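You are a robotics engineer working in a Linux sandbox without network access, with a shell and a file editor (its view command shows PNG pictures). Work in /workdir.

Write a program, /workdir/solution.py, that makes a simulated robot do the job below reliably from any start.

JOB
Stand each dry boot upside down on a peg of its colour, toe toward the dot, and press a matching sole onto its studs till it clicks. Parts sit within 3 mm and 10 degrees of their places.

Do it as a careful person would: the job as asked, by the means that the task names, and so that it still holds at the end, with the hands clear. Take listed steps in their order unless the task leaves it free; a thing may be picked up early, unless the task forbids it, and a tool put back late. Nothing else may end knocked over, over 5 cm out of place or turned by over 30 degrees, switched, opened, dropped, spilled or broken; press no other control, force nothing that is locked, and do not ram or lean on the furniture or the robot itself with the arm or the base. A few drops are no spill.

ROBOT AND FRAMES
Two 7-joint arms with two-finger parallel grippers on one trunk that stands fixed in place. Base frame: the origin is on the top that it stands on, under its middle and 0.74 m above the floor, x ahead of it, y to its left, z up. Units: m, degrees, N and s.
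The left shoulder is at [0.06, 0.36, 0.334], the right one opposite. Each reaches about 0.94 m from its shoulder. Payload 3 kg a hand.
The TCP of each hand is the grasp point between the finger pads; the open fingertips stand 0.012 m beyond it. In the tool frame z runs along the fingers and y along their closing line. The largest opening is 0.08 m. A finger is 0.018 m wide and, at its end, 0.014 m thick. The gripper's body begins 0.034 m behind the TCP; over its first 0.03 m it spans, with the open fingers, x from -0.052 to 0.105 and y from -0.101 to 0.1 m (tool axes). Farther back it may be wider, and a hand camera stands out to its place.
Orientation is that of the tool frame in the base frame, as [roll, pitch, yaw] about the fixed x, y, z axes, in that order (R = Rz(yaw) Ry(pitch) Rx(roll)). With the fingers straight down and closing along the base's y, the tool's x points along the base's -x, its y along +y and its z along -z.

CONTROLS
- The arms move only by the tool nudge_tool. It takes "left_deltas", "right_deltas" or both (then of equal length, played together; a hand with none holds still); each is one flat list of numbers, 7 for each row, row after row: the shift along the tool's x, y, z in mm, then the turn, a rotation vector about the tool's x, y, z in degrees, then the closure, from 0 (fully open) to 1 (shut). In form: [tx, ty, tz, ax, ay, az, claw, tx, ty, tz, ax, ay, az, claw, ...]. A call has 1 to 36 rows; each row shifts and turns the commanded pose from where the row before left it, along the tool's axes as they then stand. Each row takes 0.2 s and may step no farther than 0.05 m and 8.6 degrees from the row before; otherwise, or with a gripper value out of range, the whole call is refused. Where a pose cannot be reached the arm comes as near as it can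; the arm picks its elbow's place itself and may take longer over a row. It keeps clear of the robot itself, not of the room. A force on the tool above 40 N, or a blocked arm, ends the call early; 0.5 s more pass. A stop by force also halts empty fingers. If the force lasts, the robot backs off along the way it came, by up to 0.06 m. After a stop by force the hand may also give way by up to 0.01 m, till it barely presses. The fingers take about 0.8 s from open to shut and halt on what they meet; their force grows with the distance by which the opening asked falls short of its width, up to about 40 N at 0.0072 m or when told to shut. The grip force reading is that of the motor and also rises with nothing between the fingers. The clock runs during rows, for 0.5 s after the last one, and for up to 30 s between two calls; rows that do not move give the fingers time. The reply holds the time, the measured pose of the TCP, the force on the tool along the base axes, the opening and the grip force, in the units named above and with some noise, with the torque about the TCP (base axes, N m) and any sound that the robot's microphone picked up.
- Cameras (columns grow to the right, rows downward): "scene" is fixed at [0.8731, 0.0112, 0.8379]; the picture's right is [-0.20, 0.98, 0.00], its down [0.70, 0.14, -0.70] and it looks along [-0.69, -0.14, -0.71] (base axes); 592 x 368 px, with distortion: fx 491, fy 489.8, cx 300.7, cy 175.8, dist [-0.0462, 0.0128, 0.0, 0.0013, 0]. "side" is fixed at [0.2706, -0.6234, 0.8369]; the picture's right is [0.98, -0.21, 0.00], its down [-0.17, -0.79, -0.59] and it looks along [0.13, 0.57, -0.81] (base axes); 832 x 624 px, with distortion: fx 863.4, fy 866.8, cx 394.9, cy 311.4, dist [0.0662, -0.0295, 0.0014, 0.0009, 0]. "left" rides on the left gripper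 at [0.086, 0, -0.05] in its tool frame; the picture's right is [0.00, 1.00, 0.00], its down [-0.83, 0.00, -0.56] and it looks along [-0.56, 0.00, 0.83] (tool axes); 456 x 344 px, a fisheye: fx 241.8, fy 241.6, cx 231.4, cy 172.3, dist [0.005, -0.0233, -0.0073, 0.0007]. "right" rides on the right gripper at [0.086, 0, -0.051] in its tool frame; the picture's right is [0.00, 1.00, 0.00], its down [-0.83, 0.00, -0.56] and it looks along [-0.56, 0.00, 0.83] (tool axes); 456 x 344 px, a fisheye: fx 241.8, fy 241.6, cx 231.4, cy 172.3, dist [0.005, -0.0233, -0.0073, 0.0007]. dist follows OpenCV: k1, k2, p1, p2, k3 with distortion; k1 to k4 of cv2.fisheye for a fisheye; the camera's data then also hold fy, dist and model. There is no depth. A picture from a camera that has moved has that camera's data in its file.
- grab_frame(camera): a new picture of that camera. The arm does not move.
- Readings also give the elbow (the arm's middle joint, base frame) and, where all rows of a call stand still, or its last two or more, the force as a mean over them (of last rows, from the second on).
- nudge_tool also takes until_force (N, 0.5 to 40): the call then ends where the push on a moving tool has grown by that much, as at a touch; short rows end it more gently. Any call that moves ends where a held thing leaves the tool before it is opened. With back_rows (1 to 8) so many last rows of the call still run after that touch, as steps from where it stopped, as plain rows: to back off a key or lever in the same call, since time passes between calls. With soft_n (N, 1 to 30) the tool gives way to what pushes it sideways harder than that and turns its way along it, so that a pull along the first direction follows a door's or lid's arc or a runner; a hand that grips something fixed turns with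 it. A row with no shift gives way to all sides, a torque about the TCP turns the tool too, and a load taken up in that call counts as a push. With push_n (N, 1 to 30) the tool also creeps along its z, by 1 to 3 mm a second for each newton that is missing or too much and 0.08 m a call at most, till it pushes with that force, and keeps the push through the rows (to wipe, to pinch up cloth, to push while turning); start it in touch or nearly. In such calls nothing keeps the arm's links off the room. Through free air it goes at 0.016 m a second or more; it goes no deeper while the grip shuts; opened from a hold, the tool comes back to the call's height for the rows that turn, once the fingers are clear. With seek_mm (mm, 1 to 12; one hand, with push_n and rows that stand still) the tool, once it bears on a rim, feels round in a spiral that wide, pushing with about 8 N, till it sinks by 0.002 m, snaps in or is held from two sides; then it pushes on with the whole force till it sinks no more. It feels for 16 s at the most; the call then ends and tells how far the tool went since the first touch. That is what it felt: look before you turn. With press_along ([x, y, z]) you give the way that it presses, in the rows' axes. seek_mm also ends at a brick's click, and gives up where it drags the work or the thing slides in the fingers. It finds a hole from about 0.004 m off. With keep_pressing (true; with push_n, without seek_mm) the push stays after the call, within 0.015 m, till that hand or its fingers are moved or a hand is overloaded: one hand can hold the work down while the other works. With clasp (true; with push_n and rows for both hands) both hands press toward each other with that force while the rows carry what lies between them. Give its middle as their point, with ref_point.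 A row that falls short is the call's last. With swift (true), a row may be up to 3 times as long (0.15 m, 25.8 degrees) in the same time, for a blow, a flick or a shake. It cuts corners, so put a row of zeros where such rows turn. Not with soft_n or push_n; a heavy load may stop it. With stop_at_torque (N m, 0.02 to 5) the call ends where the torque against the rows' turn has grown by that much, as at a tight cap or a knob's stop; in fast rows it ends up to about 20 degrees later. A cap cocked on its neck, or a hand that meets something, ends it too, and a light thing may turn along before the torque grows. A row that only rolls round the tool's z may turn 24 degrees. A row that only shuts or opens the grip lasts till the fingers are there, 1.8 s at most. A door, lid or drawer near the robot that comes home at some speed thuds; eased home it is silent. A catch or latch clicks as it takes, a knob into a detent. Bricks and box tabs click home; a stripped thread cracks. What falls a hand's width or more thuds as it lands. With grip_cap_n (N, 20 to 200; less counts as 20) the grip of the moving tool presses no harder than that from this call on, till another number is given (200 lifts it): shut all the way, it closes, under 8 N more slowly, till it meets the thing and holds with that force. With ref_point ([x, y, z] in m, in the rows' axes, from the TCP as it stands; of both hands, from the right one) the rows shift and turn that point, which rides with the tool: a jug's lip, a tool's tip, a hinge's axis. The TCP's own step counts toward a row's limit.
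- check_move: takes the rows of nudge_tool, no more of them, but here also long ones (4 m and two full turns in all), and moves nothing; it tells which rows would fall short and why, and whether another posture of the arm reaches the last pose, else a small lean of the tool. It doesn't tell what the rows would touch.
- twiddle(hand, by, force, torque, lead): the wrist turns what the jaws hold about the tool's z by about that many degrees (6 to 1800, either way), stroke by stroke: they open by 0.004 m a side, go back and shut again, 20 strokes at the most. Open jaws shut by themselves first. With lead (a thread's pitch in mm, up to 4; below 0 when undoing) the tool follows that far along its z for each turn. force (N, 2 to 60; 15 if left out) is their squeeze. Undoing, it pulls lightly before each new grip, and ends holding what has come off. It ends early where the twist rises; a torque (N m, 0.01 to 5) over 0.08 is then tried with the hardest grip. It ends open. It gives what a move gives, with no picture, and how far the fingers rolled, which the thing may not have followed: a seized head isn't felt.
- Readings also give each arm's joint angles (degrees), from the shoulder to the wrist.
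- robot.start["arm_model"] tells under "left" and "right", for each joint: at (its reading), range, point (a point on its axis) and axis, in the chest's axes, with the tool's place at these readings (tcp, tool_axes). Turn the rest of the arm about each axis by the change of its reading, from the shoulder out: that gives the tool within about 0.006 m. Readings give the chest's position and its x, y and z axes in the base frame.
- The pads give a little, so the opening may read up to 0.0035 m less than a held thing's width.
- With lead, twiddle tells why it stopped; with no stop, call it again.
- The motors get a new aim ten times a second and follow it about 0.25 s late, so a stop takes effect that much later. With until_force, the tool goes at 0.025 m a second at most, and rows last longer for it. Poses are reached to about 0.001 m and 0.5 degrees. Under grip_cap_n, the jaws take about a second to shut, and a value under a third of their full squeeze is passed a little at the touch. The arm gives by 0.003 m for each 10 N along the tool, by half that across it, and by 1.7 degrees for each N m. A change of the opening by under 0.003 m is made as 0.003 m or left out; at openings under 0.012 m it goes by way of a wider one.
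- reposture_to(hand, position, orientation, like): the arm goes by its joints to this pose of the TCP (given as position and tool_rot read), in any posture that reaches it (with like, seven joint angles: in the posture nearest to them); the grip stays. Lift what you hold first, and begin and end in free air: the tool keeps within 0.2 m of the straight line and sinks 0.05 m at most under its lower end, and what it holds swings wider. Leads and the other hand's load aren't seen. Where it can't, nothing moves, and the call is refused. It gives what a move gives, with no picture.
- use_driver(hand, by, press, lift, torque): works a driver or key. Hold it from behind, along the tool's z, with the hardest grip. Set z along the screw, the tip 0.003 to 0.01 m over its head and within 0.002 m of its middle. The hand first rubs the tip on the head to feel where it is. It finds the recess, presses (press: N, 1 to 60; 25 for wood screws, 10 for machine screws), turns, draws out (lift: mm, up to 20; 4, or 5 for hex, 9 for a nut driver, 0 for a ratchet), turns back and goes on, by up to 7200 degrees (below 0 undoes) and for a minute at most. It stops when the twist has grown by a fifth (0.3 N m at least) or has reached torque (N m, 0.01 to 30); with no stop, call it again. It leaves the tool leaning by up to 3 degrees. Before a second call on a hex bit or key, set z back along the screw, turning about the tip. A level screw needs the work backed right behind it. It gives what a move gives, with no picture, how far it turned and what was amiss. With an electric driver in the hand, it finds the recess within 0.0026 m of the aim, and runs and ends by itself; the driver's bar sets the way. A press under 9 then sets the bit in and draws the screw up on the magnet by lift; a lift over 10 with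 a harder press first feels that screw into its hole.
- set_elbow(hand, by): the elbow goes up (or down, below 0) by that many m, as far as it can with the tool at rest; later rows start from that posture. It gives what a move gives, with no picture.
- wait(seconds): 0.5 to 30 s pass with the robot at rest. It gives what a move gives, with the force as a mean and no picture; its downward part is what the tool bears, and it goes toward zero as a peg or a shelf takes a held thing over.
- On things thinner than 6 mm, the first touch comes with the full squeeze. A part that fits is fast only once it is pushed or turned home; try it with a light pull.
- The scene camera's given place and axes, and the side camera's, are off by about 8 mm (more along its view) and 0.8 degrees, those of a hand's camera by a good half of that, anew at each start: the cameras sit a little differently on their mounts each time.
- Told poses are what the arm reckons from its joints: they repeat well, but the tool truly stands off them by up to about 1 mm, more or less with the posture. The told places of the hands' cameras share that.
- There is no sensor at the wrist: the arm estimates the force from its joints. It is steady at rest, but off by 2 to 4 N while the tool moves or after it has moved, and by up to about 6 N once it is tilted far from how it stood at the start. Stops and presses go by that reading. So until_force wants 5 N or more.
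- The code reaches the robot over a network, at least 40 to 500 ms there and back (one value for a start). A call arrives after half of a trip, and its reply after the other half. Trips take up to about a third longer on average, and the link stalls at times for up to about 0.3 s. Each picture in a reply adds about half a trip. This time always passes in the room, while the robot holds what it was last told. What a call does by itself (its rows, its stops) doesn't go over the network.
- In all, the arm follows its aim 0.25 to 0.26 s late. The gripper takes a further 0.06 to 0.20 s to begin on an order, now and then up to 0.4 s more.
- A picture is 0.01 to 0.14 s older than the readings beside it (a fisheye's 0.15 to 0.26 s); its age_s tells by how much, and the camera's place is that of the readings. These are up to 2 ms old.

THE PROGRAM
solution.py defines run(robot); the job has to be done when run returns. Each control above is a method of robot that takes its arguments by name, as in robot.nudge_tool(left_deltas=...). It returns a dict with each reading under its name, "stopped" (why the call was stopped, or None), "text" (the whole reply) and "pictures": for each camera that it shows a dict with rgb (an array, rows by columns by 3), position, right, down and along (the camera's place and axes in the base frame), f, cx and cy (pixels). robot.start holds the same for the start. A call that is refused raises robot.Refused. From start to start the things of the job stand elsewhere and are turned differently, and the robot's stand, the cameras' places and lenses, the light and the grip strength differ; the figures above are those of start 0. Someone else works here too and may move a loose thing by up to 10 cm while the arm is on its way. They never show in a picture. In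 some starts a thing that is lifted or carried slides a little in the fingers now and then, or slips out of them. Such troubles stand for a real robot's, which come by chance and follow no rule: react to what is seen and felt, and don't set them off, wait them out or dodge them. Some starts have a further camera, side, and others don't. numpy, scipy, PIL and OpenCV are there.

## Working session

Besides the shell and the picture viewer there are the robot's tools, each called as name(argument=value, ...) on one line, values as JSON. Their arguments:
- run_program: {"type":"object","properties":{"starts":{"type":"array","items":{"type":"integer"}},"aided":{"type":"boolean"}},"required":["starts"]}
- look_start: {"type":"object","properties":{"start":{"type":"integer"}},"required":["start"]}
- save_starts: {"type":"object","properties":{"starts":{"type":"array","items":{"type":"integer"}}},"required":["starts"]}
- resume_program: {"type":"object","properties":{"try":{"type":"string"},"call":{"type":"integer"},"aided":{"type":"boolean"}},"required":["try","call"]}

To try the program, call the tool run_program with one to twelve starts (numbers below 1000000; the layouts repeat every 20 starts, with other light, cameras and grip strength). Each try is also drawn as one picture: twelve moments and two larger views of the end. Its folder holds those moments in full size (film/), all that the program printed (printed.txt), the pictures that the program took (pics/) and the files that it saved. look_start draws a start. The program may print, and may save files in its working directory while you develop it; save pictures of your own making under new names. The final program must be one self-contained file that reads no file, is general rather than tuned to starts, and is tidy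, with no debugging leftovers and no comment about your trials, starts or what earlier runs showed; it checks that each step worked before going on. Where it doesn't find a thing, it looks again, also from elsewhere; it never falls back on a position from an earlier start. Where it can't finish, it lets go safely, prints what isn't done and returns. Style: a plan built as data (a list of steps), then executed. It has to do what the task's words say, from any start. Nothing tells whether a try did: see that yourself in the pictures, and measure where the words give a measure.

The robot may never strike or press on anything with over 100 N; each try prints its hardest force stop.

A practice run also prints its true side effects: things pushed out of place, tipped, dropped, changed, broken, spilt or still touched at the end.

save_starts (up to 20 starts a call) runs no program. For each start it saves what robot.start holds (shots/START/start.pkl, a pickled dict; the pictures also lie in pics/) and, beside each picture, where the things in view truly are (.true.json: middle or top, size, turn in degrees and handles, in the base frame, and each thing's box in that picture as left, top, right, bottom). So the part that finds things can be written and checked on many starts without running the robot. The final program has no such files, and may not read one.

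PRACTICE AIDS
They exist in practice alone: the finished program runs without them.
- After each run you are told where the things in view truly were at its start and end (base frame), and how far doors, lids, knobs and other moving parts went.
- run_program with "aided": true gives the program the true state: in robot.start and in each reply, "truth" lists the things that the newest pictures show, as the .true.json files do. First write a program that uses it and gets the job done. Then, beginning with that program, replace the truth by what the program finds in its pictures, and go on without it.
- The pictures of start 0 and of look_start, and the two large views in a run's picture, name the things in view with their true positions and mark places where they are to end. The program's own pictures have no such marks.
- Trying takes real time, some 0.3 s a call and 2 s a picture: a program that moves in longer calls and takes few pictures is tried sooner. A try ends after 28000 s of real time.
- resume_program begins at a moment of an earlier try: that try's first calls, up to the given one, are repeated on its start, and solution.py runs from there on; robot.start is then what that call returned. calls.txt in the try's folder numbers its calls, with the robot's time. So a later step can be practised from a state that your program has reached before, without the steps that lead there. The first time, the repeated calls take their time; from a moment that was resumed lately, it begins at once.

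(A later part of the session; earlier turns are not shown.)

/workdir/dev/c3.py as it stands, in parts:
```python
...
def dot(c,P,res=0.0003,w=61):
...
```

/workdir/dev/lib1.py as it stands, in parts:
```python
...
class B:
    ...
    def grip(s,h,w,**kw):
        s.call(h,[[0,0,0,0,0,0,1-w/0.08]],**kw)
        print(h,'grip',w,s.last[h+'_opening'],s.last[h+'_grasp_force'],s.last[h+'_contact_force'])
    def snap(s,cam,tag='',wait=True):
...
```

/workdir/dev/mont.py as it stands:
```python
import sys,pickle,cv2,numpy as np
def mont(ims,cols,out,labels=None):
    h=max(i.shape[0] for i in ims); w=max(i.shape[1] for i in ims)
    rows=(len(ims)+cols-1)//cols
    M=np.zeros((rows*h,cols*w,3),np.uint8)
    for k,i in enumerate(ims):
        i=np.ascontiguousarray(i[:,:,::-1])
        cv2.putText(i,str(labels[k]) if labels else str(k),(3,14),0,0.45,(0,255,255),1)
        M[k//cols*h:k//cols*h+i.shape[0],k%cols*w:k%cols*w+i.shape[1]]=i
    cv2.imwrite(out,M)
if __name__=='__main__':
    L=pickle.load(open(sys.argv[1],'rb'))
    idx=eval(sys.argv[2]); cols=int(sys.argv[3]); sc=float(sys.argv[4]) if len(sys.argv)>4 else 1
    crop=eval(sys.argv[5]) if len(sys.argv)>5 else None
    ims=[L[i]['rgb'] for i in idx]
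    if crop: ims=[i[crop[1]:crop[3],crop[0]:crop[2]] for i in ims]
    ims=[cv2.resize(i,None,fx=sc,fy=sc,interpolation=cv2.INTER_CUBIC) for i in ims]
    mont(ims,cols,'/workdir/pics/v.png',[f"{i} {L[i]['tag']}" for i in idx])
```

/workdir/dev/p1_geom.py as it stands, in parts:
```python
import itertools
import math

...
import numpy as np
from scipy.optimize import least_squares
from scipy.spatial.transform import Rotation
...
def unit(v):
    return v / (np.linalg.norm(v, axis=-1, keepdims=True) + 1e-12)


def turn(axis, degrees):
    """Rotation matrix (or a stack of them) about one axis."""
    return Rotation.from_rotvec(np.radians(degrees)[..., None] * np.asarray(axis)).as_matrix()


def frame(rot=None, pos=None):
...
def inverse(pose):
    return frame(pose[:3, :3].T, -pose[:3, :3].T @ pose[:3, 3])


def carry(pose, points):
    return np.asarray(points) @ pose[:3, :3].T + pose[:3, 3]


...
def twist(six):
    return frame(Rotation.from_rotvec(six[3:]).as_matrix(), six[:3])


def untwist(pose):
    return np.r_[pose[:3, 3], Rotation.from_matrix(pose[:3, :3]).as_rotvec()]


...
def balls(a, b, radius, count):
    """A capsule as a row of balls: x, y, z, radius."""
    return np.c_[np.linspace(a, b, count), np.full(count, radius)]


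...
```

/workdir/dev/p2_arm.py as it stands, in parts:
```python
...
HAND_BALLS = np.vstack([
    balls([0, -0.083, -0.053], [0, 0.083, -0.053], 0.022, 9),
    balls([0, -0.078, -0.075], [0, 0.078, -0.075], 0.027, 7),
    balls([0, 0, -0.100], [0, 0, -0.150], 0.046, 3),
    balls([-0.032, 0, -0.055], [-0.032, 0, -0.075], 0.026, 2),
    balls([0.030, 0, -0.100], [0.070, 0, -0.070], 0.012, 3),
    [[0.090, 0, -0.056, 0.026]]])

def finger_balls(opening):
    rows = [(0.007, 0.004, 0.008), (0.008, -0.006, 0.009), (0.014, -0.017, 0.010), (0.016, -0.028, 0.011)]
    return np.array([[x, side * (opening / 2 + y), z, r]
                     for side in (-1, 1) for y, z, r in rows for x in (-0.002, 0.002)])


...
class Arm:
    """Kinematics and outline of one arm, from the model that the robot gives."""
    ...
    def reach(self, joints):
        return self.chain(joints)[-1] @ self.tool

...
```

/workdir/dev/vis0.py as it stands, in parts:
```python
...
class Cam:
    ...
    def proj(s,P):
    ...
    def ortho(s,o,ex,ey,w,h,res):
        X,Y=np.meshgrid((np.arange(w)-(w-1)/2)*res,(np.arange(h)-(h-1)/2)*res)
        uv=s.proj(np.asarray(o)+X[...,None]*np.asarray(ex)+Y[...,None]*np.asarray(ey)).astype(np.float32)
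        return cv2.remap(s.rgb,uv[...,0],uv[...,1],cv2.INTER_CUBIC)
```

View /workdir/pics/v.png

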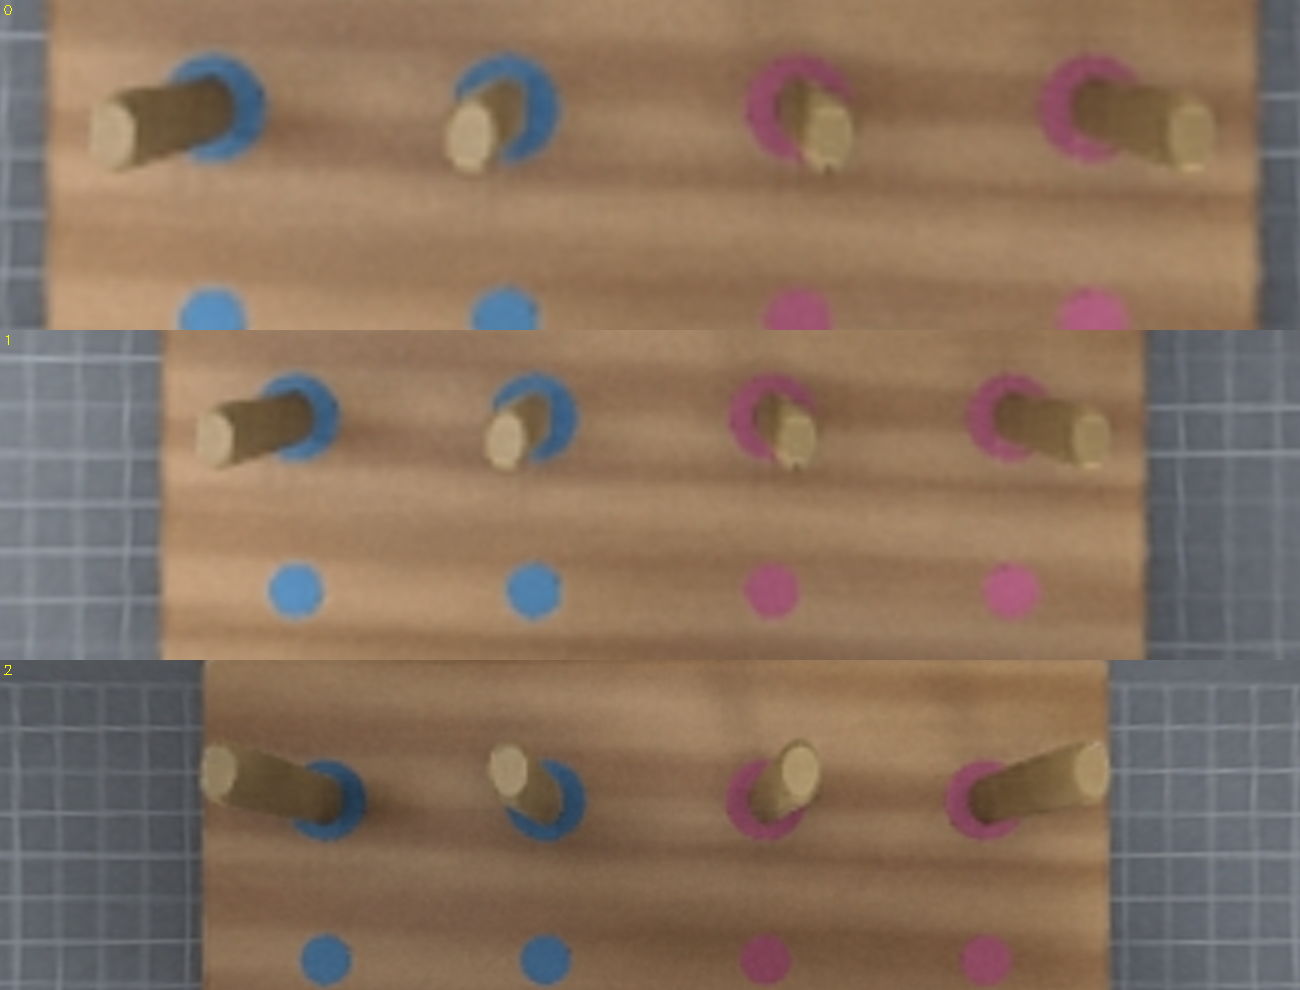

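```bash
cd /workdir; cat > dev/c4.py <<'EOF'
import sys; sys.path.insert(0,'dev')
exec(open('dev/p1_geom.py').read()+open('dev/p2_arm.py').read())
from vis0 import *; from mont import mont
np.set_printoptions(precision=2,suppress=True,linewidth=170)
L=pickle.load(open('runs/005_start5/log.pkl','rb'))
s=pickle.load(open('shots/5/start.pkl','rb'))
for h in ('right','left'):
    A=Arm(s['arm_model'][h],frame(np.array(s['chest axes']).T,s['chest position']))
    d=s['pictures'][h]; T=frame(Rotation.from_euler('xyz',s[h+'_tool_rot'],degrees=True).as_matrix(),s[h+'_position'])
    m0=inverse(T)@frame(Cam(d).R,d['position']); print(h,m0[:3,3]*1000)
    I=[i for i,d in enumerate(L[:72]) if d['cam']==h]
    for i in I[:9]+I[12:19]+I[30:]:
        d=L[i]; T=d[h+'_pose']; m=inverse(T)@frame(Cam(d).R,d['position']); F=A.reach(d[h+'_q'])
        print(i,T[:3,3],'tool',(m[:3,3]-m0[:3,3])*1000,'world',T[:3,:3]@(m[:3,3]-m0[:3,3])*1000,np.degrees(untwist(inverse(m0)@m)[3:]),'FK',(F[:3,3]-T[:3,3])*1000,d[h+'_q'].round(0)[[0,4,6]])
EOF
python3 dev/c4.py
```

```text
right [ 84.9   0.6 -49.8]
0 [0.35 0.   0.15] tool [-0.32 -0.21 -0.66] world [ 0.56 -0.21  0.47] [-0.02 -0.02 -0.12] FK [ 0.03 -0.23 -0.57] [45. 20. 31.]
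1 [ 0.33 -0.    0.11] tool [ 0.06 -0.11  0.11] world [-0.07 -0.11 -0.11] [-0.04  0.03 -0.02] FK [-0.07 -0.41 -0.33] [52.  7. 46.]
2 [0.37 0.   0.09] tool [-0.45 -0.12 -0.61] world [ 0.72 -0.11  0.24] [-0.02  0.05 -0.11] FK [-0.25  0.55 -0.3 ] [40. 24. 24.]
3 [0.35 0.02 0.11] tool [-0.14 -1.36 -0.17] world [ 1.1  -0.83  0.12] [-0.08  0.02 -0.07] FK [ 0.07  0.84 -0.07] [50.  2.  5.]
4 [0.33 0.02 0.12] tool [ 0.66 -2.1  -0.15] world [ 2.1  -0.57  0.36] [-0.06  0.04 -0.02] FK [ 0.85 -0.17 -0.16] [ 54. -14. -22.]
5 [0.32 0.01 0.12] tool [ 1.65 -1.83  0.54] world [2.52 0.06 0.04] [-0.12 -0.02 -0.14] FK [-0.3   0.04 -0.72] [ 57. -32. -49.]
6 [0.31 0.   0.11] tool [ 2.5  -1.11  0.52] world [2.53 1.11 0.34] [-0.06 -0.01 -0.1 ] FK [ 0.21  0.64 -0.16] [ 53. -57. -73.]
7 [ 0.35 -0.02  0.11] tool [ 0.22  0.9  -0.21] world [0.54 0.74 0.27] [ 0.04 -0.04 -0.12] FK [ 0.6   0.24 -0.13] [46. 40. 57.]
8 [ 0.33 -0.02  0.12] tool [1.46 0.87 0.16] world [0.88 1.43 0.34] [ 0.04 -0.02 -0.05] FK [0.19 0.53 0.1 ] [50. 61. 87.]
12 [ 0.4  -0.14  0.1 ] tool [ 2.64 -0.24  0.09] world [2.14 1.52 0.33] [-0.05 -0.05 -0.04] FK [ 0.11  1.02 -0.01] [ 13. 152.  32.]
13 [ 0.42 -0.15  0.09] tool [ 1.57  0.81 -0.05] world [0.81 1.54 0.3 ] [-0.01  0.   -0.08] FK [-0.11  0.16 -0.13] [34. 31. 92.]
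14 [ 0.43 -0.14  0.09] tool [-0.13  0.94 -0.12] world [0.6  0.74 0.1 ] [ 0.01  0.02 -0.  ] FK [ 0.03  0.94 -0.32] [28. 17. 44.]
15 [ 0.43 -0.13  0.09] tool [-0.08 -1.06 -0.15] world [ 0.62 -0.87  0.13] [-0.01  0.01 -0.05] FK [-0.11 -0.05 -0.39] [27. -1.  3.]
16 [ 0.42 -0.12  0.1 ] tool [ 0.7  -2.12  0.35] world [ 2.12 -0.76 -0.23] [-0.1   0.01 -0.06] FK [ 0.66  0.6  -0.16] [ 33. -16. -40.]
17 [ 0.4  -0.13  0.1 ] tool [ 2.18 -1.79  0.39] world [ 2.82  0.44 -0.03] [-0.07 -0.03 -0.04] FK [ 0.36  0.4  -0.04] [ 27. -32. -87.]
18 [ 0.46 -0.14  0.1 ] tool [-0.34  0.02 -0.77] world [0.72 0.03 0.45] [-0.05  0.04 -0.04] FK [-0.05  0.52  0.05] [27. 16. 14.]
30 [ 0.48 -0.04  0.1 ] tool [ 0.48 -2.02  0.32] world [ 2.02 -0.53 -0.23] [-0.04  0.05 -0.08] FK [-0.13  0.55 -0.51] [ 37. -12. -42.]
31 [ 0.47 -0.05  0.09] tool [ 2.21 -1.52  0.09] world [2.66 0.22 0.27] [-0.12 -0.02 -0.07] FK [-0.15 -0.02 -0.25] [ 35. -23. -92.]
32 [ 0.53 -0.06  0.09] tool [-0.5  -0.15 -1.02] world [ 0.98 -0.15  0.57] [ 0.03  0.01 -0.03] FK [-0.53  0.87  0.11] [29. 16. 19.]
33 [ 0.34 -0.21  0.1 ] tool [0.11 0.67 0.05] world [ 0.23  0.63 -0.03] [-0.01  0.02 -0.06] FK [-0.04  0.33 -0.28] [32. 19. 39.]
34 [ 0.32 -0.19  0.1 ] tool [ 0.64 -2.2   0.1 ] world [ 2.2  -0.64 -0.  ] [-0.05  0.02  0.  ] FK [-0.15 -0.05 -0.57] [ 34. -20. -38.]
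35 [ 0.36 -0.2   0.09] tool [-0.36  0.14 -1.04] world [0.88 0.13 0.66] [ 0.05 -0.   -0.07] FK [ 0.09  0.22 -0.15] [20. 14. 11.]
left [ 86.7    0.15 -49.4 ]
36 [0.35 0.   0.15] tool [-0.73 -0.27 -0.11] world [ 0.71 -0.27 -0.19] [0.07 0.   0.02] FK [0.51 0.37 0.14] [44. 20. 31.]
37 [ 0.33 -0.    0.11] tool [-0.16 -0.27  0.05] world [ 0.15 -0.27 -0.06] [0.01 0.05 0.01] FK [0.24 0.18 0.13] [51.  7. 46.]
38 [0.37 0.   0.09] tool [-0.8   0.11 -0.22] world [ 0.79  0.11 -0.27] [-0.    0.01 -0.05] FK [ 0.2  -0.24  0.33] [40. 24. 25.]
39 [ 0.35 -0.02  0.11] tool [-0.49 -0.28 -0.11] world [ 0.15 -0.55 -0.05] [ 0.03  0.   -0.04] FK [ 0.01  0.18 -0.23] [50.  2.  5.]
40 [ 0.33 -0.02  0.12] tool [-0.78 -0.24 -0.19] world [-0.24 -0.8  -0.08] [ 0.08  0.01 -0.04] FK [-0.08  0.13  0.11] [ 54. -14. -22.]
41 [ 0.32 -0.02  0.12] tool [-0.95 -0.45 -0.14] world [-0.98 -0.35 -0.18] [-0.01 -0.02 -0.04] FK [ 0.41  0.04 -0.25] [ 54. -33. -48.]
42 [ 0.31 -0.    0.11] tool [-0.88 -0.34 -0.42] world [-0.97  0.34  0.11] [-0.01  0.01 -0.03] FK [ 0.09  0.52 -0.42] [ 50. -58. -72.]
43 [0.35 0.02 0.11] tool [-0.91  0.19 -0.38] world [0.56 0.83 0.06] [-0.04  0.1   0.01] FK [0.79 0.18 0.36] [47. 39. 58.]
44 [0.33 0.02 0.12] tool [-0.93 -0.03 -0.27] world [ 0.02  0.96 -0.05] [0.01 0.07 0.04] FK [ 0.71  0.52 -0.4 ] [51. 61. 88.]
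48 [0.4  0.13 0.09] tool [-0.89 -0.07 -0.42] world [-0.86 -0.41  0.27] [-0.03 -0.05 -0.1 ] FK [-0.35 -0.32 -0.06] [ 32. -30. -89.]
49 [0.42 0.12 0.1 ] tool [-0.7  -0.42  0.01] world [-0.42 -0.69 -0.13] [ 0.05 -0.01 -0.02] FK [ 0.47  0.3  -0.21] [ 36. -16. -41.]
50 [0.43 0.13 0.1 ] tool [-0.36 -0.27 -0.17] world [ 0.2  -0.43  0.11] [0.07 0.02 0.03] FK [0.62 0.13 0.13] [36.  2.  0.]
51 [0.43 0.15 0.09] tool [ 0.03 -0.03 -0.4 ] world [ 0.04 -0.01  0.4 ] [-0.02  0.06 -0.02] FK [ 0.65 -0.03  0.56] [32. 18. 43.]
52 [0.42 0.16 0.09] tool [-0.8  -0.12 -0.07] world [ 0.12  0.81 -0.05] [-0.06  0.05 -0.05] FK [ 0.39  0.06 -0.26] [37. 32. 92.]
53 [0.4  0.15 0.09] tool [-0.68 -0.47 -0.25] world [-0.38  0.76  0.14] [-0.03  0.02 -0.07] FK [ 0.82  0.27 -0.01] [ 12. 151.  33.]
54 [0.46 0.14 0.09] tool [-0.84 -0.04 -0.19] world [ 0.8  -0.04 -0.31] [ 0.02  0.04 -0.06] FK [ 0.31  0.01 -0.04] [24. 14. 15.]
66 [0.43 0.3  0.1 ] tool [-0.99  0.16 -0.2 ] world [-0.16  1.01  0.05] [-0.02  0.01  0.02] FK [ 0.82 -0.09  0.2 ] [13. 30. 72.]
67 [0.42 0.29 0.09] tool [-0.54 -0.24 -0.07] world [-0.35  0.48 -0.02] [-0.08  0.02  0.01] FK [ 0.2   0.42 -0.36] [103.  75. 106.]
68 [0.47 0.28 0.09] tool [-0.81 -0.08 -0.05] world [ 0.7  -0.08 -0.41] [-0.    0.01 -0.02] FK [ 0.69 -0.18  0.24] [10.  6.  5.]
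69 [0.34 0.19 0.09] tool [-0.5  -0.03 -0.09] world [ 0.42 -0.28  0.  ] [0.03 0.   0.02] FK [ 0.11  0.34 -0.41] [21.  0.  0.]
70 [0.33 0.22 0.1 ] tool [-0.78  0.15 -0.1 ] world [-0.15  0.79 -0.03] [-0.04  0.11 -0.01] FK [-0.25  0.12 -0.58] [  21. -150. -104.]
71 [0.37 0.2  0.1 ] tool [-1.01 -0.25 -0.03] world [ 0.85 -0.26 -0.54] [0.04 0.07 0.03] FK [-0.46 -0.19 -0.81] [20. 14. 11.]
```

```bash
cd /workdir; cat > dev/c5.py <<'EOF'
import sys; sys.path.insert(0,'dev')
exec(open('dev/p1_geom.py').read()+open('dev/p2_arm.py').read())
src=open('dev/c3.py').read().split("out={}")[0]; exec(src)
out={}
for mode in ('tool','mix'):
  for h in ('right','left'):
    I=[i for i,d in enumerate(L) if d['cam']==h]
    L=pickle.load(open('runs/005_start5/log.pkl','rb'))
    d=L[I[0]]; m0=inverse(d[h+'_pose'])@frame(Cam(d).R,d['position'])
    for i in I:
        T=L[i][h+'_pose'].copy()
        if mode=='mix': T[:3,:3]=Cam(L[i]).R@m0[:3,:3].T
        C=T@m0; L[i].update(position=C[:3,3],right=C[:3,0],down=C[:3,1],along=C[:3,2])
    x=np.r_[np.zeros(6),0.347,0,0.033,0.044,0]
    def dots(x): return np.array([[x[6]-(j-1.5)*x[9]*x[10],x[7]+(j-1.5)*x[9],x[8]] for j in range(4)])
    for it in range(3):
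        obs=[]
        for i in I:
            if L[i]['tag'] in('fingers','hand'): continue
            c=Cam(L[i],x[:6])
            for j,P in enumerate(dots(x)):
                uv=c.proj(P)
                if not(15<uv[0]<440 and 15<uv[1]<330) or np.linalg.norm(P-c.c)>0.22: continue
                r=dot(c,P,w=81 if it==0 else 61)
                if r: obs.append((i,j,r[0],r[1]))
        def res(x):
            D=dots(x)
            return np.concatenate([Cam(L[i],x[:6]).proj(D[j])-uv for i,j,uv,_ in obs]+[x[:3]/0.005*0.2,x[3:6]/0.01*0.2])
        r=least_squares(res,x,loss='soft_l1',f_scale=0.5,x_scale=0.001); x=r.x
    M=m0@twist(x[:6])
    print(mode,h,len(obs),'mount',M[:3,3]*1000,np.degrees(x[3:6]),x[6:]*1000,'rms',r.fun.std())
    if mode=='tool':
        for i in I:
            C=L[i][h+'_pose']@M; out[i]=dict(L[i],position=C[:3,3],right=C[:3,0],down=C[:3,1],along=C[:3,2])
        out[h]=M
pickle.dump(out,open('dev/cal5.pkl','wb'))
ims=[]
for i in (72,75,76):
    T=out[i]['right_pose']; C=Cam(out[i]); 
    ex=T[:3,0] if i==72 else T[:3,1]
    im=C.ortho(carry(T,[0,0,-0.09]),ex,T[:3,2],440,440,0.0006)
    for b in np.vstack([HAND_BALLS,finger_balls(0.08)]):
        p=C.c+(carry(T,b[:3])-C.c)*((T[1,3]-C.c[1])/(carry(T,b[:3])[1]-C.c[1])); k=(T[1,3]-C.c[1])/(carry(T,b[:3])[1]-C.c[1]); p=carry(inverse(T),p)
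        cv2.circle(im,(int(220+(p[0] if i==72 else p[1])/0.0006),int(220+(p[2]+0.09)/0.0006)),int(b[3]*k/0.0006),(255,0,0),1)
    ims.append(im)
mont(ims,3,'pics/v.png')
EOF
python3 dev/c5.py
```

```text
tool right 77 mount [ 83.85   0.83 -52.58] [-0.31 -0.37 -0.16] [347.14   0.01  34.34  44.03  -0.21] rms 0.15116540986456017
tool left 46 mount [ 85.3    0.69 -51.87] [-0.35  0.62 -0.23] [346.47  -0.76  34.21  44.09  -3.06] rms 0.37813809429801876
mix right 76 mount [ 83.85   0.85 -52.43] [-0.32 -0.38 -0.18] [347.09   0.04  34.27  44.01  -0.  ] rms 0.15263502532642004
mix left 45 mount [ 85.05   0.93 -52.06] [-0.21  0.54 -0.21] [346.43  -0.72  34.05  44.11  -2.92] rms 0.35756760797189097
```

View /workdir/pics/v.png

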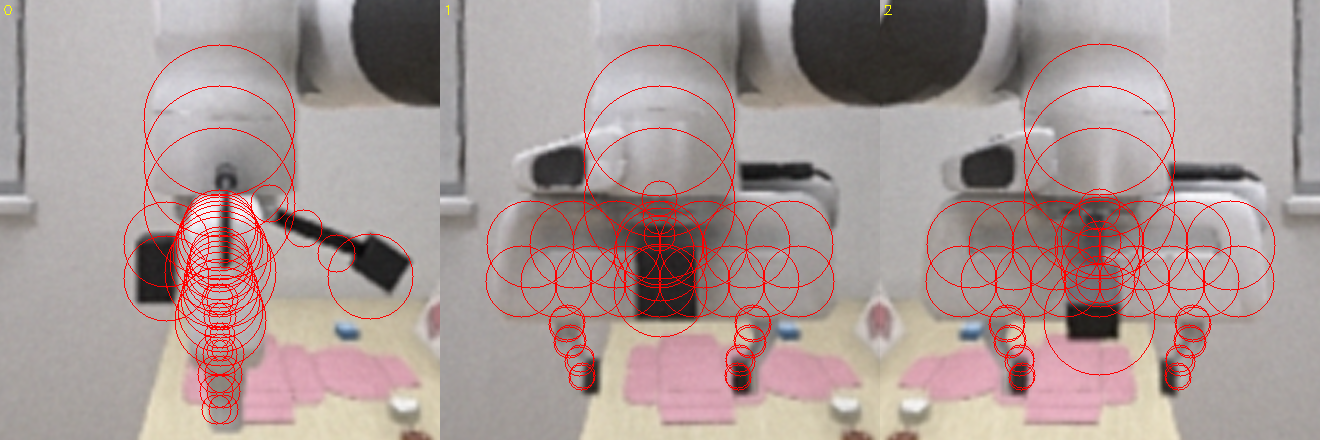

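```bash
cd /workdir; cat > dev/c6.py <<'EOF'
import sys; sys.path.insert(0,'dev')
exec(open('dev/p1_geom.py').read())
from vis0 import *; from mont import mont
L=pickle.load(open('dev/cal5.pkl','rb'))
def view(i,c,yaw,g=1,top=True):
    C=Cam(L[i]); R=turn(Z,yaw)
    if top: ex,ey=R[:,0],-R[:,1]
    else:
        v=unit(np.array(c)-C.c); ex=unit(np.cross(v,Z)); ey=np.cross(v,ex)
    im=C.ortho(c,ex,ey,330,330,0.0002); im=(255*(im/255.)**g).astype(np.uint8)
    for k in range(-3,4):
        for j in range(-3,4): cv2.circle(im,(165+50*k,165+50*j),1,(255,255,0),-1)
    return im
b=(0.4155,0.1373,0.02)
ims=[view(54,b,-120),view(35,(0.322,-0.204,0.02),17),view(71,(0.3275,0.2023,0.018),-78)]+[view(i,b,0,top=False) for i in (48,49,50,51,52,53)]+[view(25,(0.42,-0.017,0.016),76,.5),view(61,(0.5155,0.1383,0.007),162,.7),view(56,(0.5155,0.1383,0.007),162,.7,False)]
mont(ims,4,'pics/v.png')
EOF
python3 dev/c6.py
```

```text
(no output)
```

View /workdir/pics/v.png

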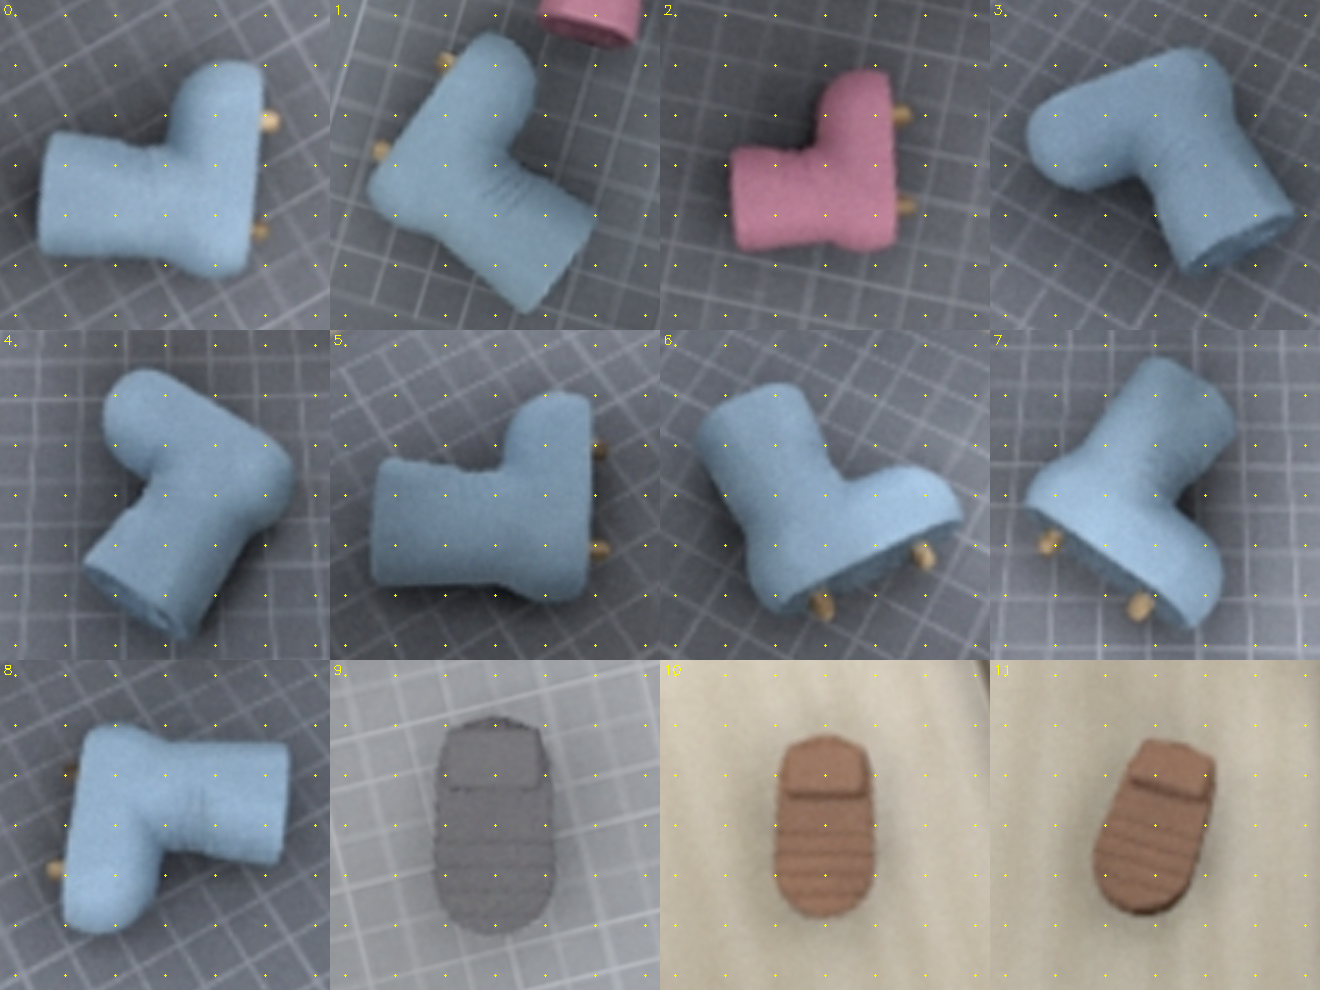

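```bash
cd /workdir; cat > dev/p3_see.py <<'EOF'
# ---------------------------------------------------------------- pictures


class View:
    """One picture of a hand camera, placed by the tool's pose and the camera's mount."""

    def __init__(self, picture, tool, opening, mount, white):
        self.rgb = picture["rgb"].astype(np.float32)
        self.focal = np.array([picture["f"], picture["fy"]])
        self.middle = np.array([picture["cx"], picture["cy"]])
        self.lens = np.r_[np.array(picture["dist"])[::-1], 1.0]
        self.tool, self.opening, self.white = tool, opening, white
        self.remount(mount)

    def remount(self, mount):
        pose = self.tool @ mount
        self.axes, self.eye = pose[:3, :3], pose[:3, 3]

    def project(self, points):
        q = (np.asarray(points) - self.eye) @ self.axes
        radius = np.hypot(q[..., 0], q[..., 1]) + 1e-12
        angle = np.minimum(np.arctan2(radius, q[..., 2]), 1.35)
        return q[..., :2] * (angle * np.polyval(self.lens, angle ** 2) / radius)[..., None] * self.focal + self.middle

    def rays(self, pixels):
        m = (np.asarray(pixels) - self.middle) / self.focal
        bent = np.linalg.norm(m, axis=-1) + 1e-12
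        angle = bent
        for _ in range(10):
            angle = np.minimum(bent / np.polyval(self.lens, angle ** 2), 1.35)
        return np.concatenate([m * (np.sin(angle) / bent)[..., None], np.cos(angle)[..., None]], -1) @ self.axes.T

    def on_level(self, pixels, z):
        rays = self.rays(pixels)
        return self.eye + rays * ((z - self.eye[2]) / np.minimum(rays[..., 2], -1e-3))[..., None]

    def sample(self, image, pixels):
        pixels = np.asarray(pixels, np.float32)
        return cv2.remap(image, pixels[..., 0], pixels[..., 1], cv2.INTER_LINEAR, borderMode=cv2.BORDER_REPLICATE)

    @functools.cached_property
    def free(self):
        """Where the picture shows the room, and not the fingers or the lens's rim."""
        rows, columns = self.rgb.shape[:2]
        v, u = np.mgrid[:rows, :columns]
        mask = (np.hypot(u - self.middle[0], v - self.middle[1]) < 0.98 * self.focal[0]).astype(np.uint8)
        mask[:2], mask[:, :2], mask[:, -2:], mask[int(0.92 * rows):] = 0, 0, 0, 0
        pieces = [[(0, 0.012), (0.014, 0.012), (0, -0.007), (0.014, -0.007)],
                  [(0.004, -0.005), (0.014, -0.003), (0.012, -0.021), (0.026, -0.021)],
                  [(0.010, -0.019), (0.027, -0.019), (0, -0.04), (0.027, -0.04)]]
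        for side, piece in itertools.product((-1, 1), pieces):
            corners = [(x, side * (self.opening / 2 + y), z) for y, z in piece for x in (-0.0105, 0.0105)]
            hull = cv2.convexHull(np.round(self.project(carry(self.tool, corners))).astype(np.int32))
            cv2.fillConvexPoly(mask, hull, 0)
        return cv2.erode(mask, np.ones((5, 5), np.uint8))

    @functools.cached_property
    def tints(self):
        """Log red over green, log blue over green and log brightness, the colour cast taken out."""
        logs = np.log(cv2.GaussianBlur(self.rgb, (0, 0), 0.8) + 4)
        return logs[..., 0] - logs[..., 1] - self.white[0], logs[..., 2] - logs[..., 1] - self.white[1], logs.mean(-1)

    def edge_rays(self, blob):
        """Rays through the blob's outline, each set on the half-way point of the colour step there."""
        found = []
        for contour in cv2.findContours(blob, cv2.RETR_EXTERNAL, cv2.CHAIN_APPROX_NONE)[0]:
            if len(contour) < 16:
                continue
            line = gaussian_filter1d(contour[:, 0].astype(float), 1.5, axis=0, mode="wrap")
            along = unit(np.roll(line, -2, 0) - np.roll(line, 2, 0))
            outward = np.c_[-along[:, 1], along[:, 0]]
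            steps = np.linspace(-3, 4, 29)
            colours = self.sample(self.rgb, line[:, None] + steps[:, None] * outward[:, None])
            colours = colours - 0.7 * colours.mean(-1, keepdims=True)
            inside, outside = colours[:, :4].mean(1), colours[:, -4:].mean(1)
            contrast = np.linalg.norm(inside - outside, axis=1)
            share = np.einsum("nsc,nc->ns", colours - outside[:, None], inside - outside) / (contrast[:, None] ** 2 + 1e-6)
            offset = steps[0] - 0.125 + 0.25 * np.clip((share - 0.25) * 2, 0, 1).sum(1)
            pixels = line + offset[:, None] * outward
            found.append(pixels[(contrast > 6) & (self.sample(self.free, pixels[None])[0] > 0)])
        return self.rays(np.vstack(found + [np.zeros((0, 2))]))


# ---------------------------------------------------------------- the parts' shapes


def boot_distance(points, shape):
    """Distance (m) to a boot: x toward the toe, z from the underside up the shaft's axis."""
    heel, toe, heel_long, toe_long, heel_wide, toe_wide, heel_high, toe_high, heel_z, toe_z, \
        ankle_long, rim_long, ankle_wide, rim_wide, height, blend = shape
    x, y, z = np.moveaxis(points * 1000, -1, 0)
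    s = np.clip((x - heel) / (toe - heel), 0, 1)
    long, wide = heel_long + s * (toe_long - heel_long), heel_wide + s * (toe_wide - heel_wide)
    high = heel_high + s * (toe_high - heel_high)
    a, b, c = (x - heel - s * (toe - heel)) / long, y / wide, (z - heel_z - s * (toe_z - heel_z)) / high
    norm = np.sqrt(a * a + b * b + c * c) + 1e-9
    foot = (norm - 1) * norm / np.sqrt((a / long) ** 2 + (b / wide) ** 2 + (c / high) ** 2 + 1e-12)
    s = np.clip(2 * z / height - 1, 0, 1)
    long, wide = ankle_long + s * (rim_long - ankle_long), ankle_wide + s * (rim_wide - ankle_wide)
    norm = np.hypot(x / long, y / wide) + 1e-9
    shaft = np.maximum((norm - 1) * norm / (np.hypot(x / long ** 2, y / wide ** 2) + 1e-9), 0.2 * height - z)
    body = np.minimum(foot, shaft) - np.maximum(blend - np.abs(foot - shaft), 0) ** 2 / (4 * blend)
    return np.maximum(body, np.abs(z - height / 2) - height / 2) / 1000


def sole_distance(points, shape):
    """Distance (m) to a sole: x toward the toe, z from the middle of its holed side to the tread."""
    length, heel_radius, toe_radius, thick, block_front, block_wide, block_back, height = shape
    x, y, z = np.moveaxis(points * 1000, -1, 0)
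    heel, toe = heel_radius - length / 2, length / 2 - toe_radius
    s = np.clip((x - heel) / (toe - heel), 0, 1)
    rim = np.hypot(x - heel - s * (toe - heel), y) - heel_radius - s * (toe_radius - heel_radius)
    slab = np.maximum(rim, np.abs(z - thick / 2) - thick / 2)
    block = np.maximum(np.maximum(x - block_front, np.abs(y) - block_wide), np.hypot(x - block_front, y) - block_back)
    block = np.maximum(block, np.maximum(z - height, 1 - z))
    return np.minimum(slab, block) / 1000


def graze(distance, middle, eyes, rays):
    """For each ray in a part's frame: how near it comes to the surface, and where."""
    depth = np.sum((middle - eyes) * rays, 1)
    for span, count in ((0.026, 19), (0.003, 9), (0.0007, 5)):
        depths = depth[:, None] + np.linspace(-span, span, count)
        near = distance(eyes[:, None] + depths[..., None] * rays[:, None])
        depth = depths[np.arange(len(depth)), near.argmin(1)]
    return near.min(1), eyes + depth[:, None] * rays


EOF
python3 - <<'EOF'
s=open('/workdir/dev/p1_geom.py').read()
s=s.replace("import itertools\n","import functools\nimport itertools\n").replace("from scipy.optimize","from scipy.ndimage import gaussian_filter1d\nfrom scipy.optimize")
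open('/workdir/dev/p1_geom.py','w').write(s)
s=open('/workdir/dev/p2_arm.py').read()
s=s.replace("""    balls([-0.032, 0, -0.055], [-0.032, 0, -0.075], 0.026, 2),
    balls([0.030, 0, -0.100], [0.070, 0, -0.070], 0.012, 3),
    [[0.090, 0, -0.056, 0.026]]])""","""    balls([-0.034, 0, -0.052], [-0.034, 0, -0.070], 0.024, 2),
    balls([0.030, 0, -0.098], [0.072, 0, -0.074], 0.010, 3),
    balls([-0.046, -0.046, -0.124], [-0.046, 0.046, -0.124], 0.026, 2),
    balls([0, -0.086, -0.106], [0, 0.086, -0.106], 0.017, 2),
    [[0.096, 0, -0.063, 0.021]]])""")
open('/workdir/dev/p2_arm.py','w').write(s)
EOF
cat > dev/f1.py <<'EOF'
import sys,pickle; sys.path.insert(0,'dev')
for f in ('p1_geom','p2_arm','p3_see'): exec(open(f'dev/{f}.py').read())
from mont import mont
np.set_printoptions(precision=2,suppress=True,linewidth=170)
L=pickle.load(open('dev/cal5.pkl','rb'))
def V(i): h=L[i]['cam']; return View(L[i],L[i][h+'_pose'],L[i][h+'_opening'],L[h],(-0.02,0.09))
def mask(v,k):
    r,b,l=v.tints
    m={'blue':r<-0.09,'pink':(r>0.2)&(b>-0.1),'black':l<4.25,'brown':(r>0.25)&(b<-0.15)}[k]
    return cv2.morphologyEx((m*v.free).astype(np.uint8),cv2.MORPH_OPEN,np.ones((3,3),np.uint8))
def rays(I,k,c):
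    E,D,ims=[],[],[]
    for i in I:
        v=V(i); n,cc,st,cen=cv2.connectedComponentsWithStats(mask(v,k)); uv=v.project(c)
        j=min(range(1,n),key=lambda j:np.linalg.norm(cen[j]-uv)+1000*(st[j,4]<200))
        d=v.edge_rays((cc==j).astype(np.uint8)); D.append(d); E.append(np.tile(v.eye,(len(d),1)))
    return E,D
def lying(ydeg,side):  # u heading
    u=turn(Z,ydeg)@X; l=Z*side; return np.c_[np.cross(l,u),l,u]
B0=np.array([-2,19,11,11,10,11,11,11,6,6,10.5,12,9,10,41,3.])
S0=np.array([44,11,12,7,-7,10,15,11.])
jobs={'blue':(boot_distance,B0,[9,0,20],[(range(48,55),(0.4155,0.1373,0.02)),([35,34],(0.322,-0.204,0.02))]),
 'pink':(boot_distance,B0*0.82,[7,0,16],[(range(12,18),(0.418,-0.136,0.018)),(range(69,72),(0.3275,0.2023,0.018))]),
 'black':(sole_distance,S0,[0,0,5],[(range(62,69),(0.431,0.278,0.006)),(range(19,26),(0.42,-0.017,0.015))]),
 'brown':(sole_distance,np.array([37,9,10,7,-6,8,12.5,11]),[0,0,5],[(range(55,62),(0.5155,0.1383,0.006)),(range(26,33),(0.485,-0.057,0.011))])}
ims=[]
for k,(fn,sh,mid,objs) in jobs.items():
    mid=np.array(mid)/1000; data=[]; P=[]
    for I,c in objs:
        E,D=rays(I,k,np.array(c)); e,d=np.vstack(E),np.vstack(D); data.append((e,d,E,D,I))
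        cands=[lying(a,s) for a in range(0,360,10) for s in(1,-1)] if fn is boot_distance else [turn(Z,a)@turn(Y,t) for a in range(0,360,10) for t in ((0,) if c[2]!=0.011 else (-20,20))]
        def r(T,sh,e,d): return graze(lambda p:fn(p,sh),mid,carry(inverse(T),e),d@T[:3,:3])[0]*1000
        best=sorted([frame(R,c-R@mid) for R in cands],key=lambda T:np.abs(r(T,sh,e[::8],d[::8])).mean())[:6]
        fits=[(least_squares(lambda x:r(T@twist(x*[.001,.001,.001,.03,.03,.03]),sh,e[::4],d[::4]),np.zeros(6),loss='soft_l1',f_scale=.3,diff_step=None,max_nfev=20),T) for T in best]
        f,T=min(fits,key=lambda a:a[0].cost); P.append(T@twist(f.x*[.001,.001,.001,.03,.03,.03]))
    n=len(sh)
    def res(x): return np.concatenate([r(T@twist(x[n+6*j:n+6*j+6]*[.001,.001,.001,.03,.03,.03]),x[:n],data[j][0],data[j][1]) for j,T in enumerate(P)]+[(x[:n]-sh)*0.15])
    def jac(x):
        f0=res(x); return np.array([(res(x+0.02*e)-f0)/0.02 for e in np.eye(len(x))]).T
    f=least_squares(res,np.r_[sh,np.zeros(6*len(P))],jac,loss='cauchy',f_scale=.25,max_nfev=30)
    print(k,repr(f.x[:n]),'med abs',np.median(np.abs(f.fun)),'>0.5',np.mean(np.abs(f.fun)>0.5))
    for j,T in enumerate(P):
        T=T@twist(f.x[n+6*j:n+6*j+6]*[.001,.001,.001,.03,.03,.03]); print('   ',T[:3,3]*1000,carry(T,mid)*1000,T[:3,0],T[:3,1],T[:3,2])
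        pickle.dump(T,open(f'dev/pose_{k}{j}.pkl','wb'))
        _,_,E,D,I=data[j]
        for a in ((0,2) if j==0 else (1,)):
            v=V(list(I)[a]); uv=v.project(carry(T,mid)); im=cv2.resize(cv2.getRectSubPix(v.rgb,(110,110),tuple(uv)),(330,330),interpolation=cv2.INTER_CUBIC).clip(0,255).astype(np.uint8)
            for p,q in zip(v.project(E[a]+D[a]*0.1),r(T,f.x[:n],E[a],D[a])):
                cv2.circle(im,tuple(np.round((p-uv)*3+164.5).astype(int)),1,(0,255,0) if abs(q)<0.25 else (255,0,0) if q>0 else (0,0,255),-1)
            ims.append(im)
mont(ims,4,'pics/v.png')
EOF
time python3 dev/f1.py
```

```text
blue array([-0.61, 17.77, 13.08, 11.17, 11.44, 11.44, 11.4 , 10.91,  5.78,  5.33, 11.07, 12.41,  8.03, 11.25, 39.41,  3.76]) med abs 0.18916446795999628 >0.5 0.19800995024875623
    [399.64 127.13  20.95] [418.49 138.33  20.26] [ 0.82 -0.57  0.01] [-0.02 -0.03 -1.  ] [ 0.57  0.82 -0.04]
    [ 303.59 -205.26   20.18] [ 325.42 -203.76   21.69] [0.34 0.94 0.06] [-0.07 -0.04  1.  ] [ 0.94 -0.35  0.05]
pink array([ 0.7 , 14.82, 12.05,  9.8 ,  8.99,  8.89,  9.83,  9.41,  4.91,  4.52,  9.02, 10.31,  8.39,  9.33, 30.62,  3.77]) med abs 0.11979802384332044 >0.5 0.1186335403726708
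    [ 409.69 -148.58   17.62] [ 419.99 -134.53   18.77] [-0.5   0.86  0.03] [-0.04 -0.06  1.  ] [0.86 0.5  0.06]
    [325.08 188.09  20.17] [327.82 205.34  20.03] [0.97 0.25 0.03] [ 0.03 -0.01 -1.  ] [-0.25  0.97 -0.02]
black array([40.51, 12.37, 12.49,  5.22, -9.38, 11.  , 14.34,  9.64]) med abs 1.9340702340708018 >0.5 0.6359542777970212
    [424.12 273.8   28.9 ] [423.75 271.72  33.43] [ 0.98 -0.21 -0.02] [0.19 0.89 0.42] [-0.07 -0.42  0.91]
    [422.43 -17.8    9.42] [421.77 -17.68  14.37] [ 0.96 -0.24  0.13] [0.24 0.97 0.01] [-0.13  0.03  0.99]
brown array([36.66,  9.46, 10.06,  7.33, -4.75,  7.74, 12.69,  9.52]) med abs 0.12540014372990527 >0.5 0.05824111822947001
    [515.3  137.69   0.53] [515.32 137.79   5.53] [ 0.32  0.95 -0.02] [-0.95  0.32 -0.  ] [0.   0.02 1.  ]
    [483.   -56.92   5.88] [484.79 -57.36  10.52] [ 0.54 -0.79 -0.28] [ 0.76  0.61 -0.24] [ 0.36 -0.09  0.93]
real	0m31.015s
user	0m38.056s
sys	0m0.381s
```

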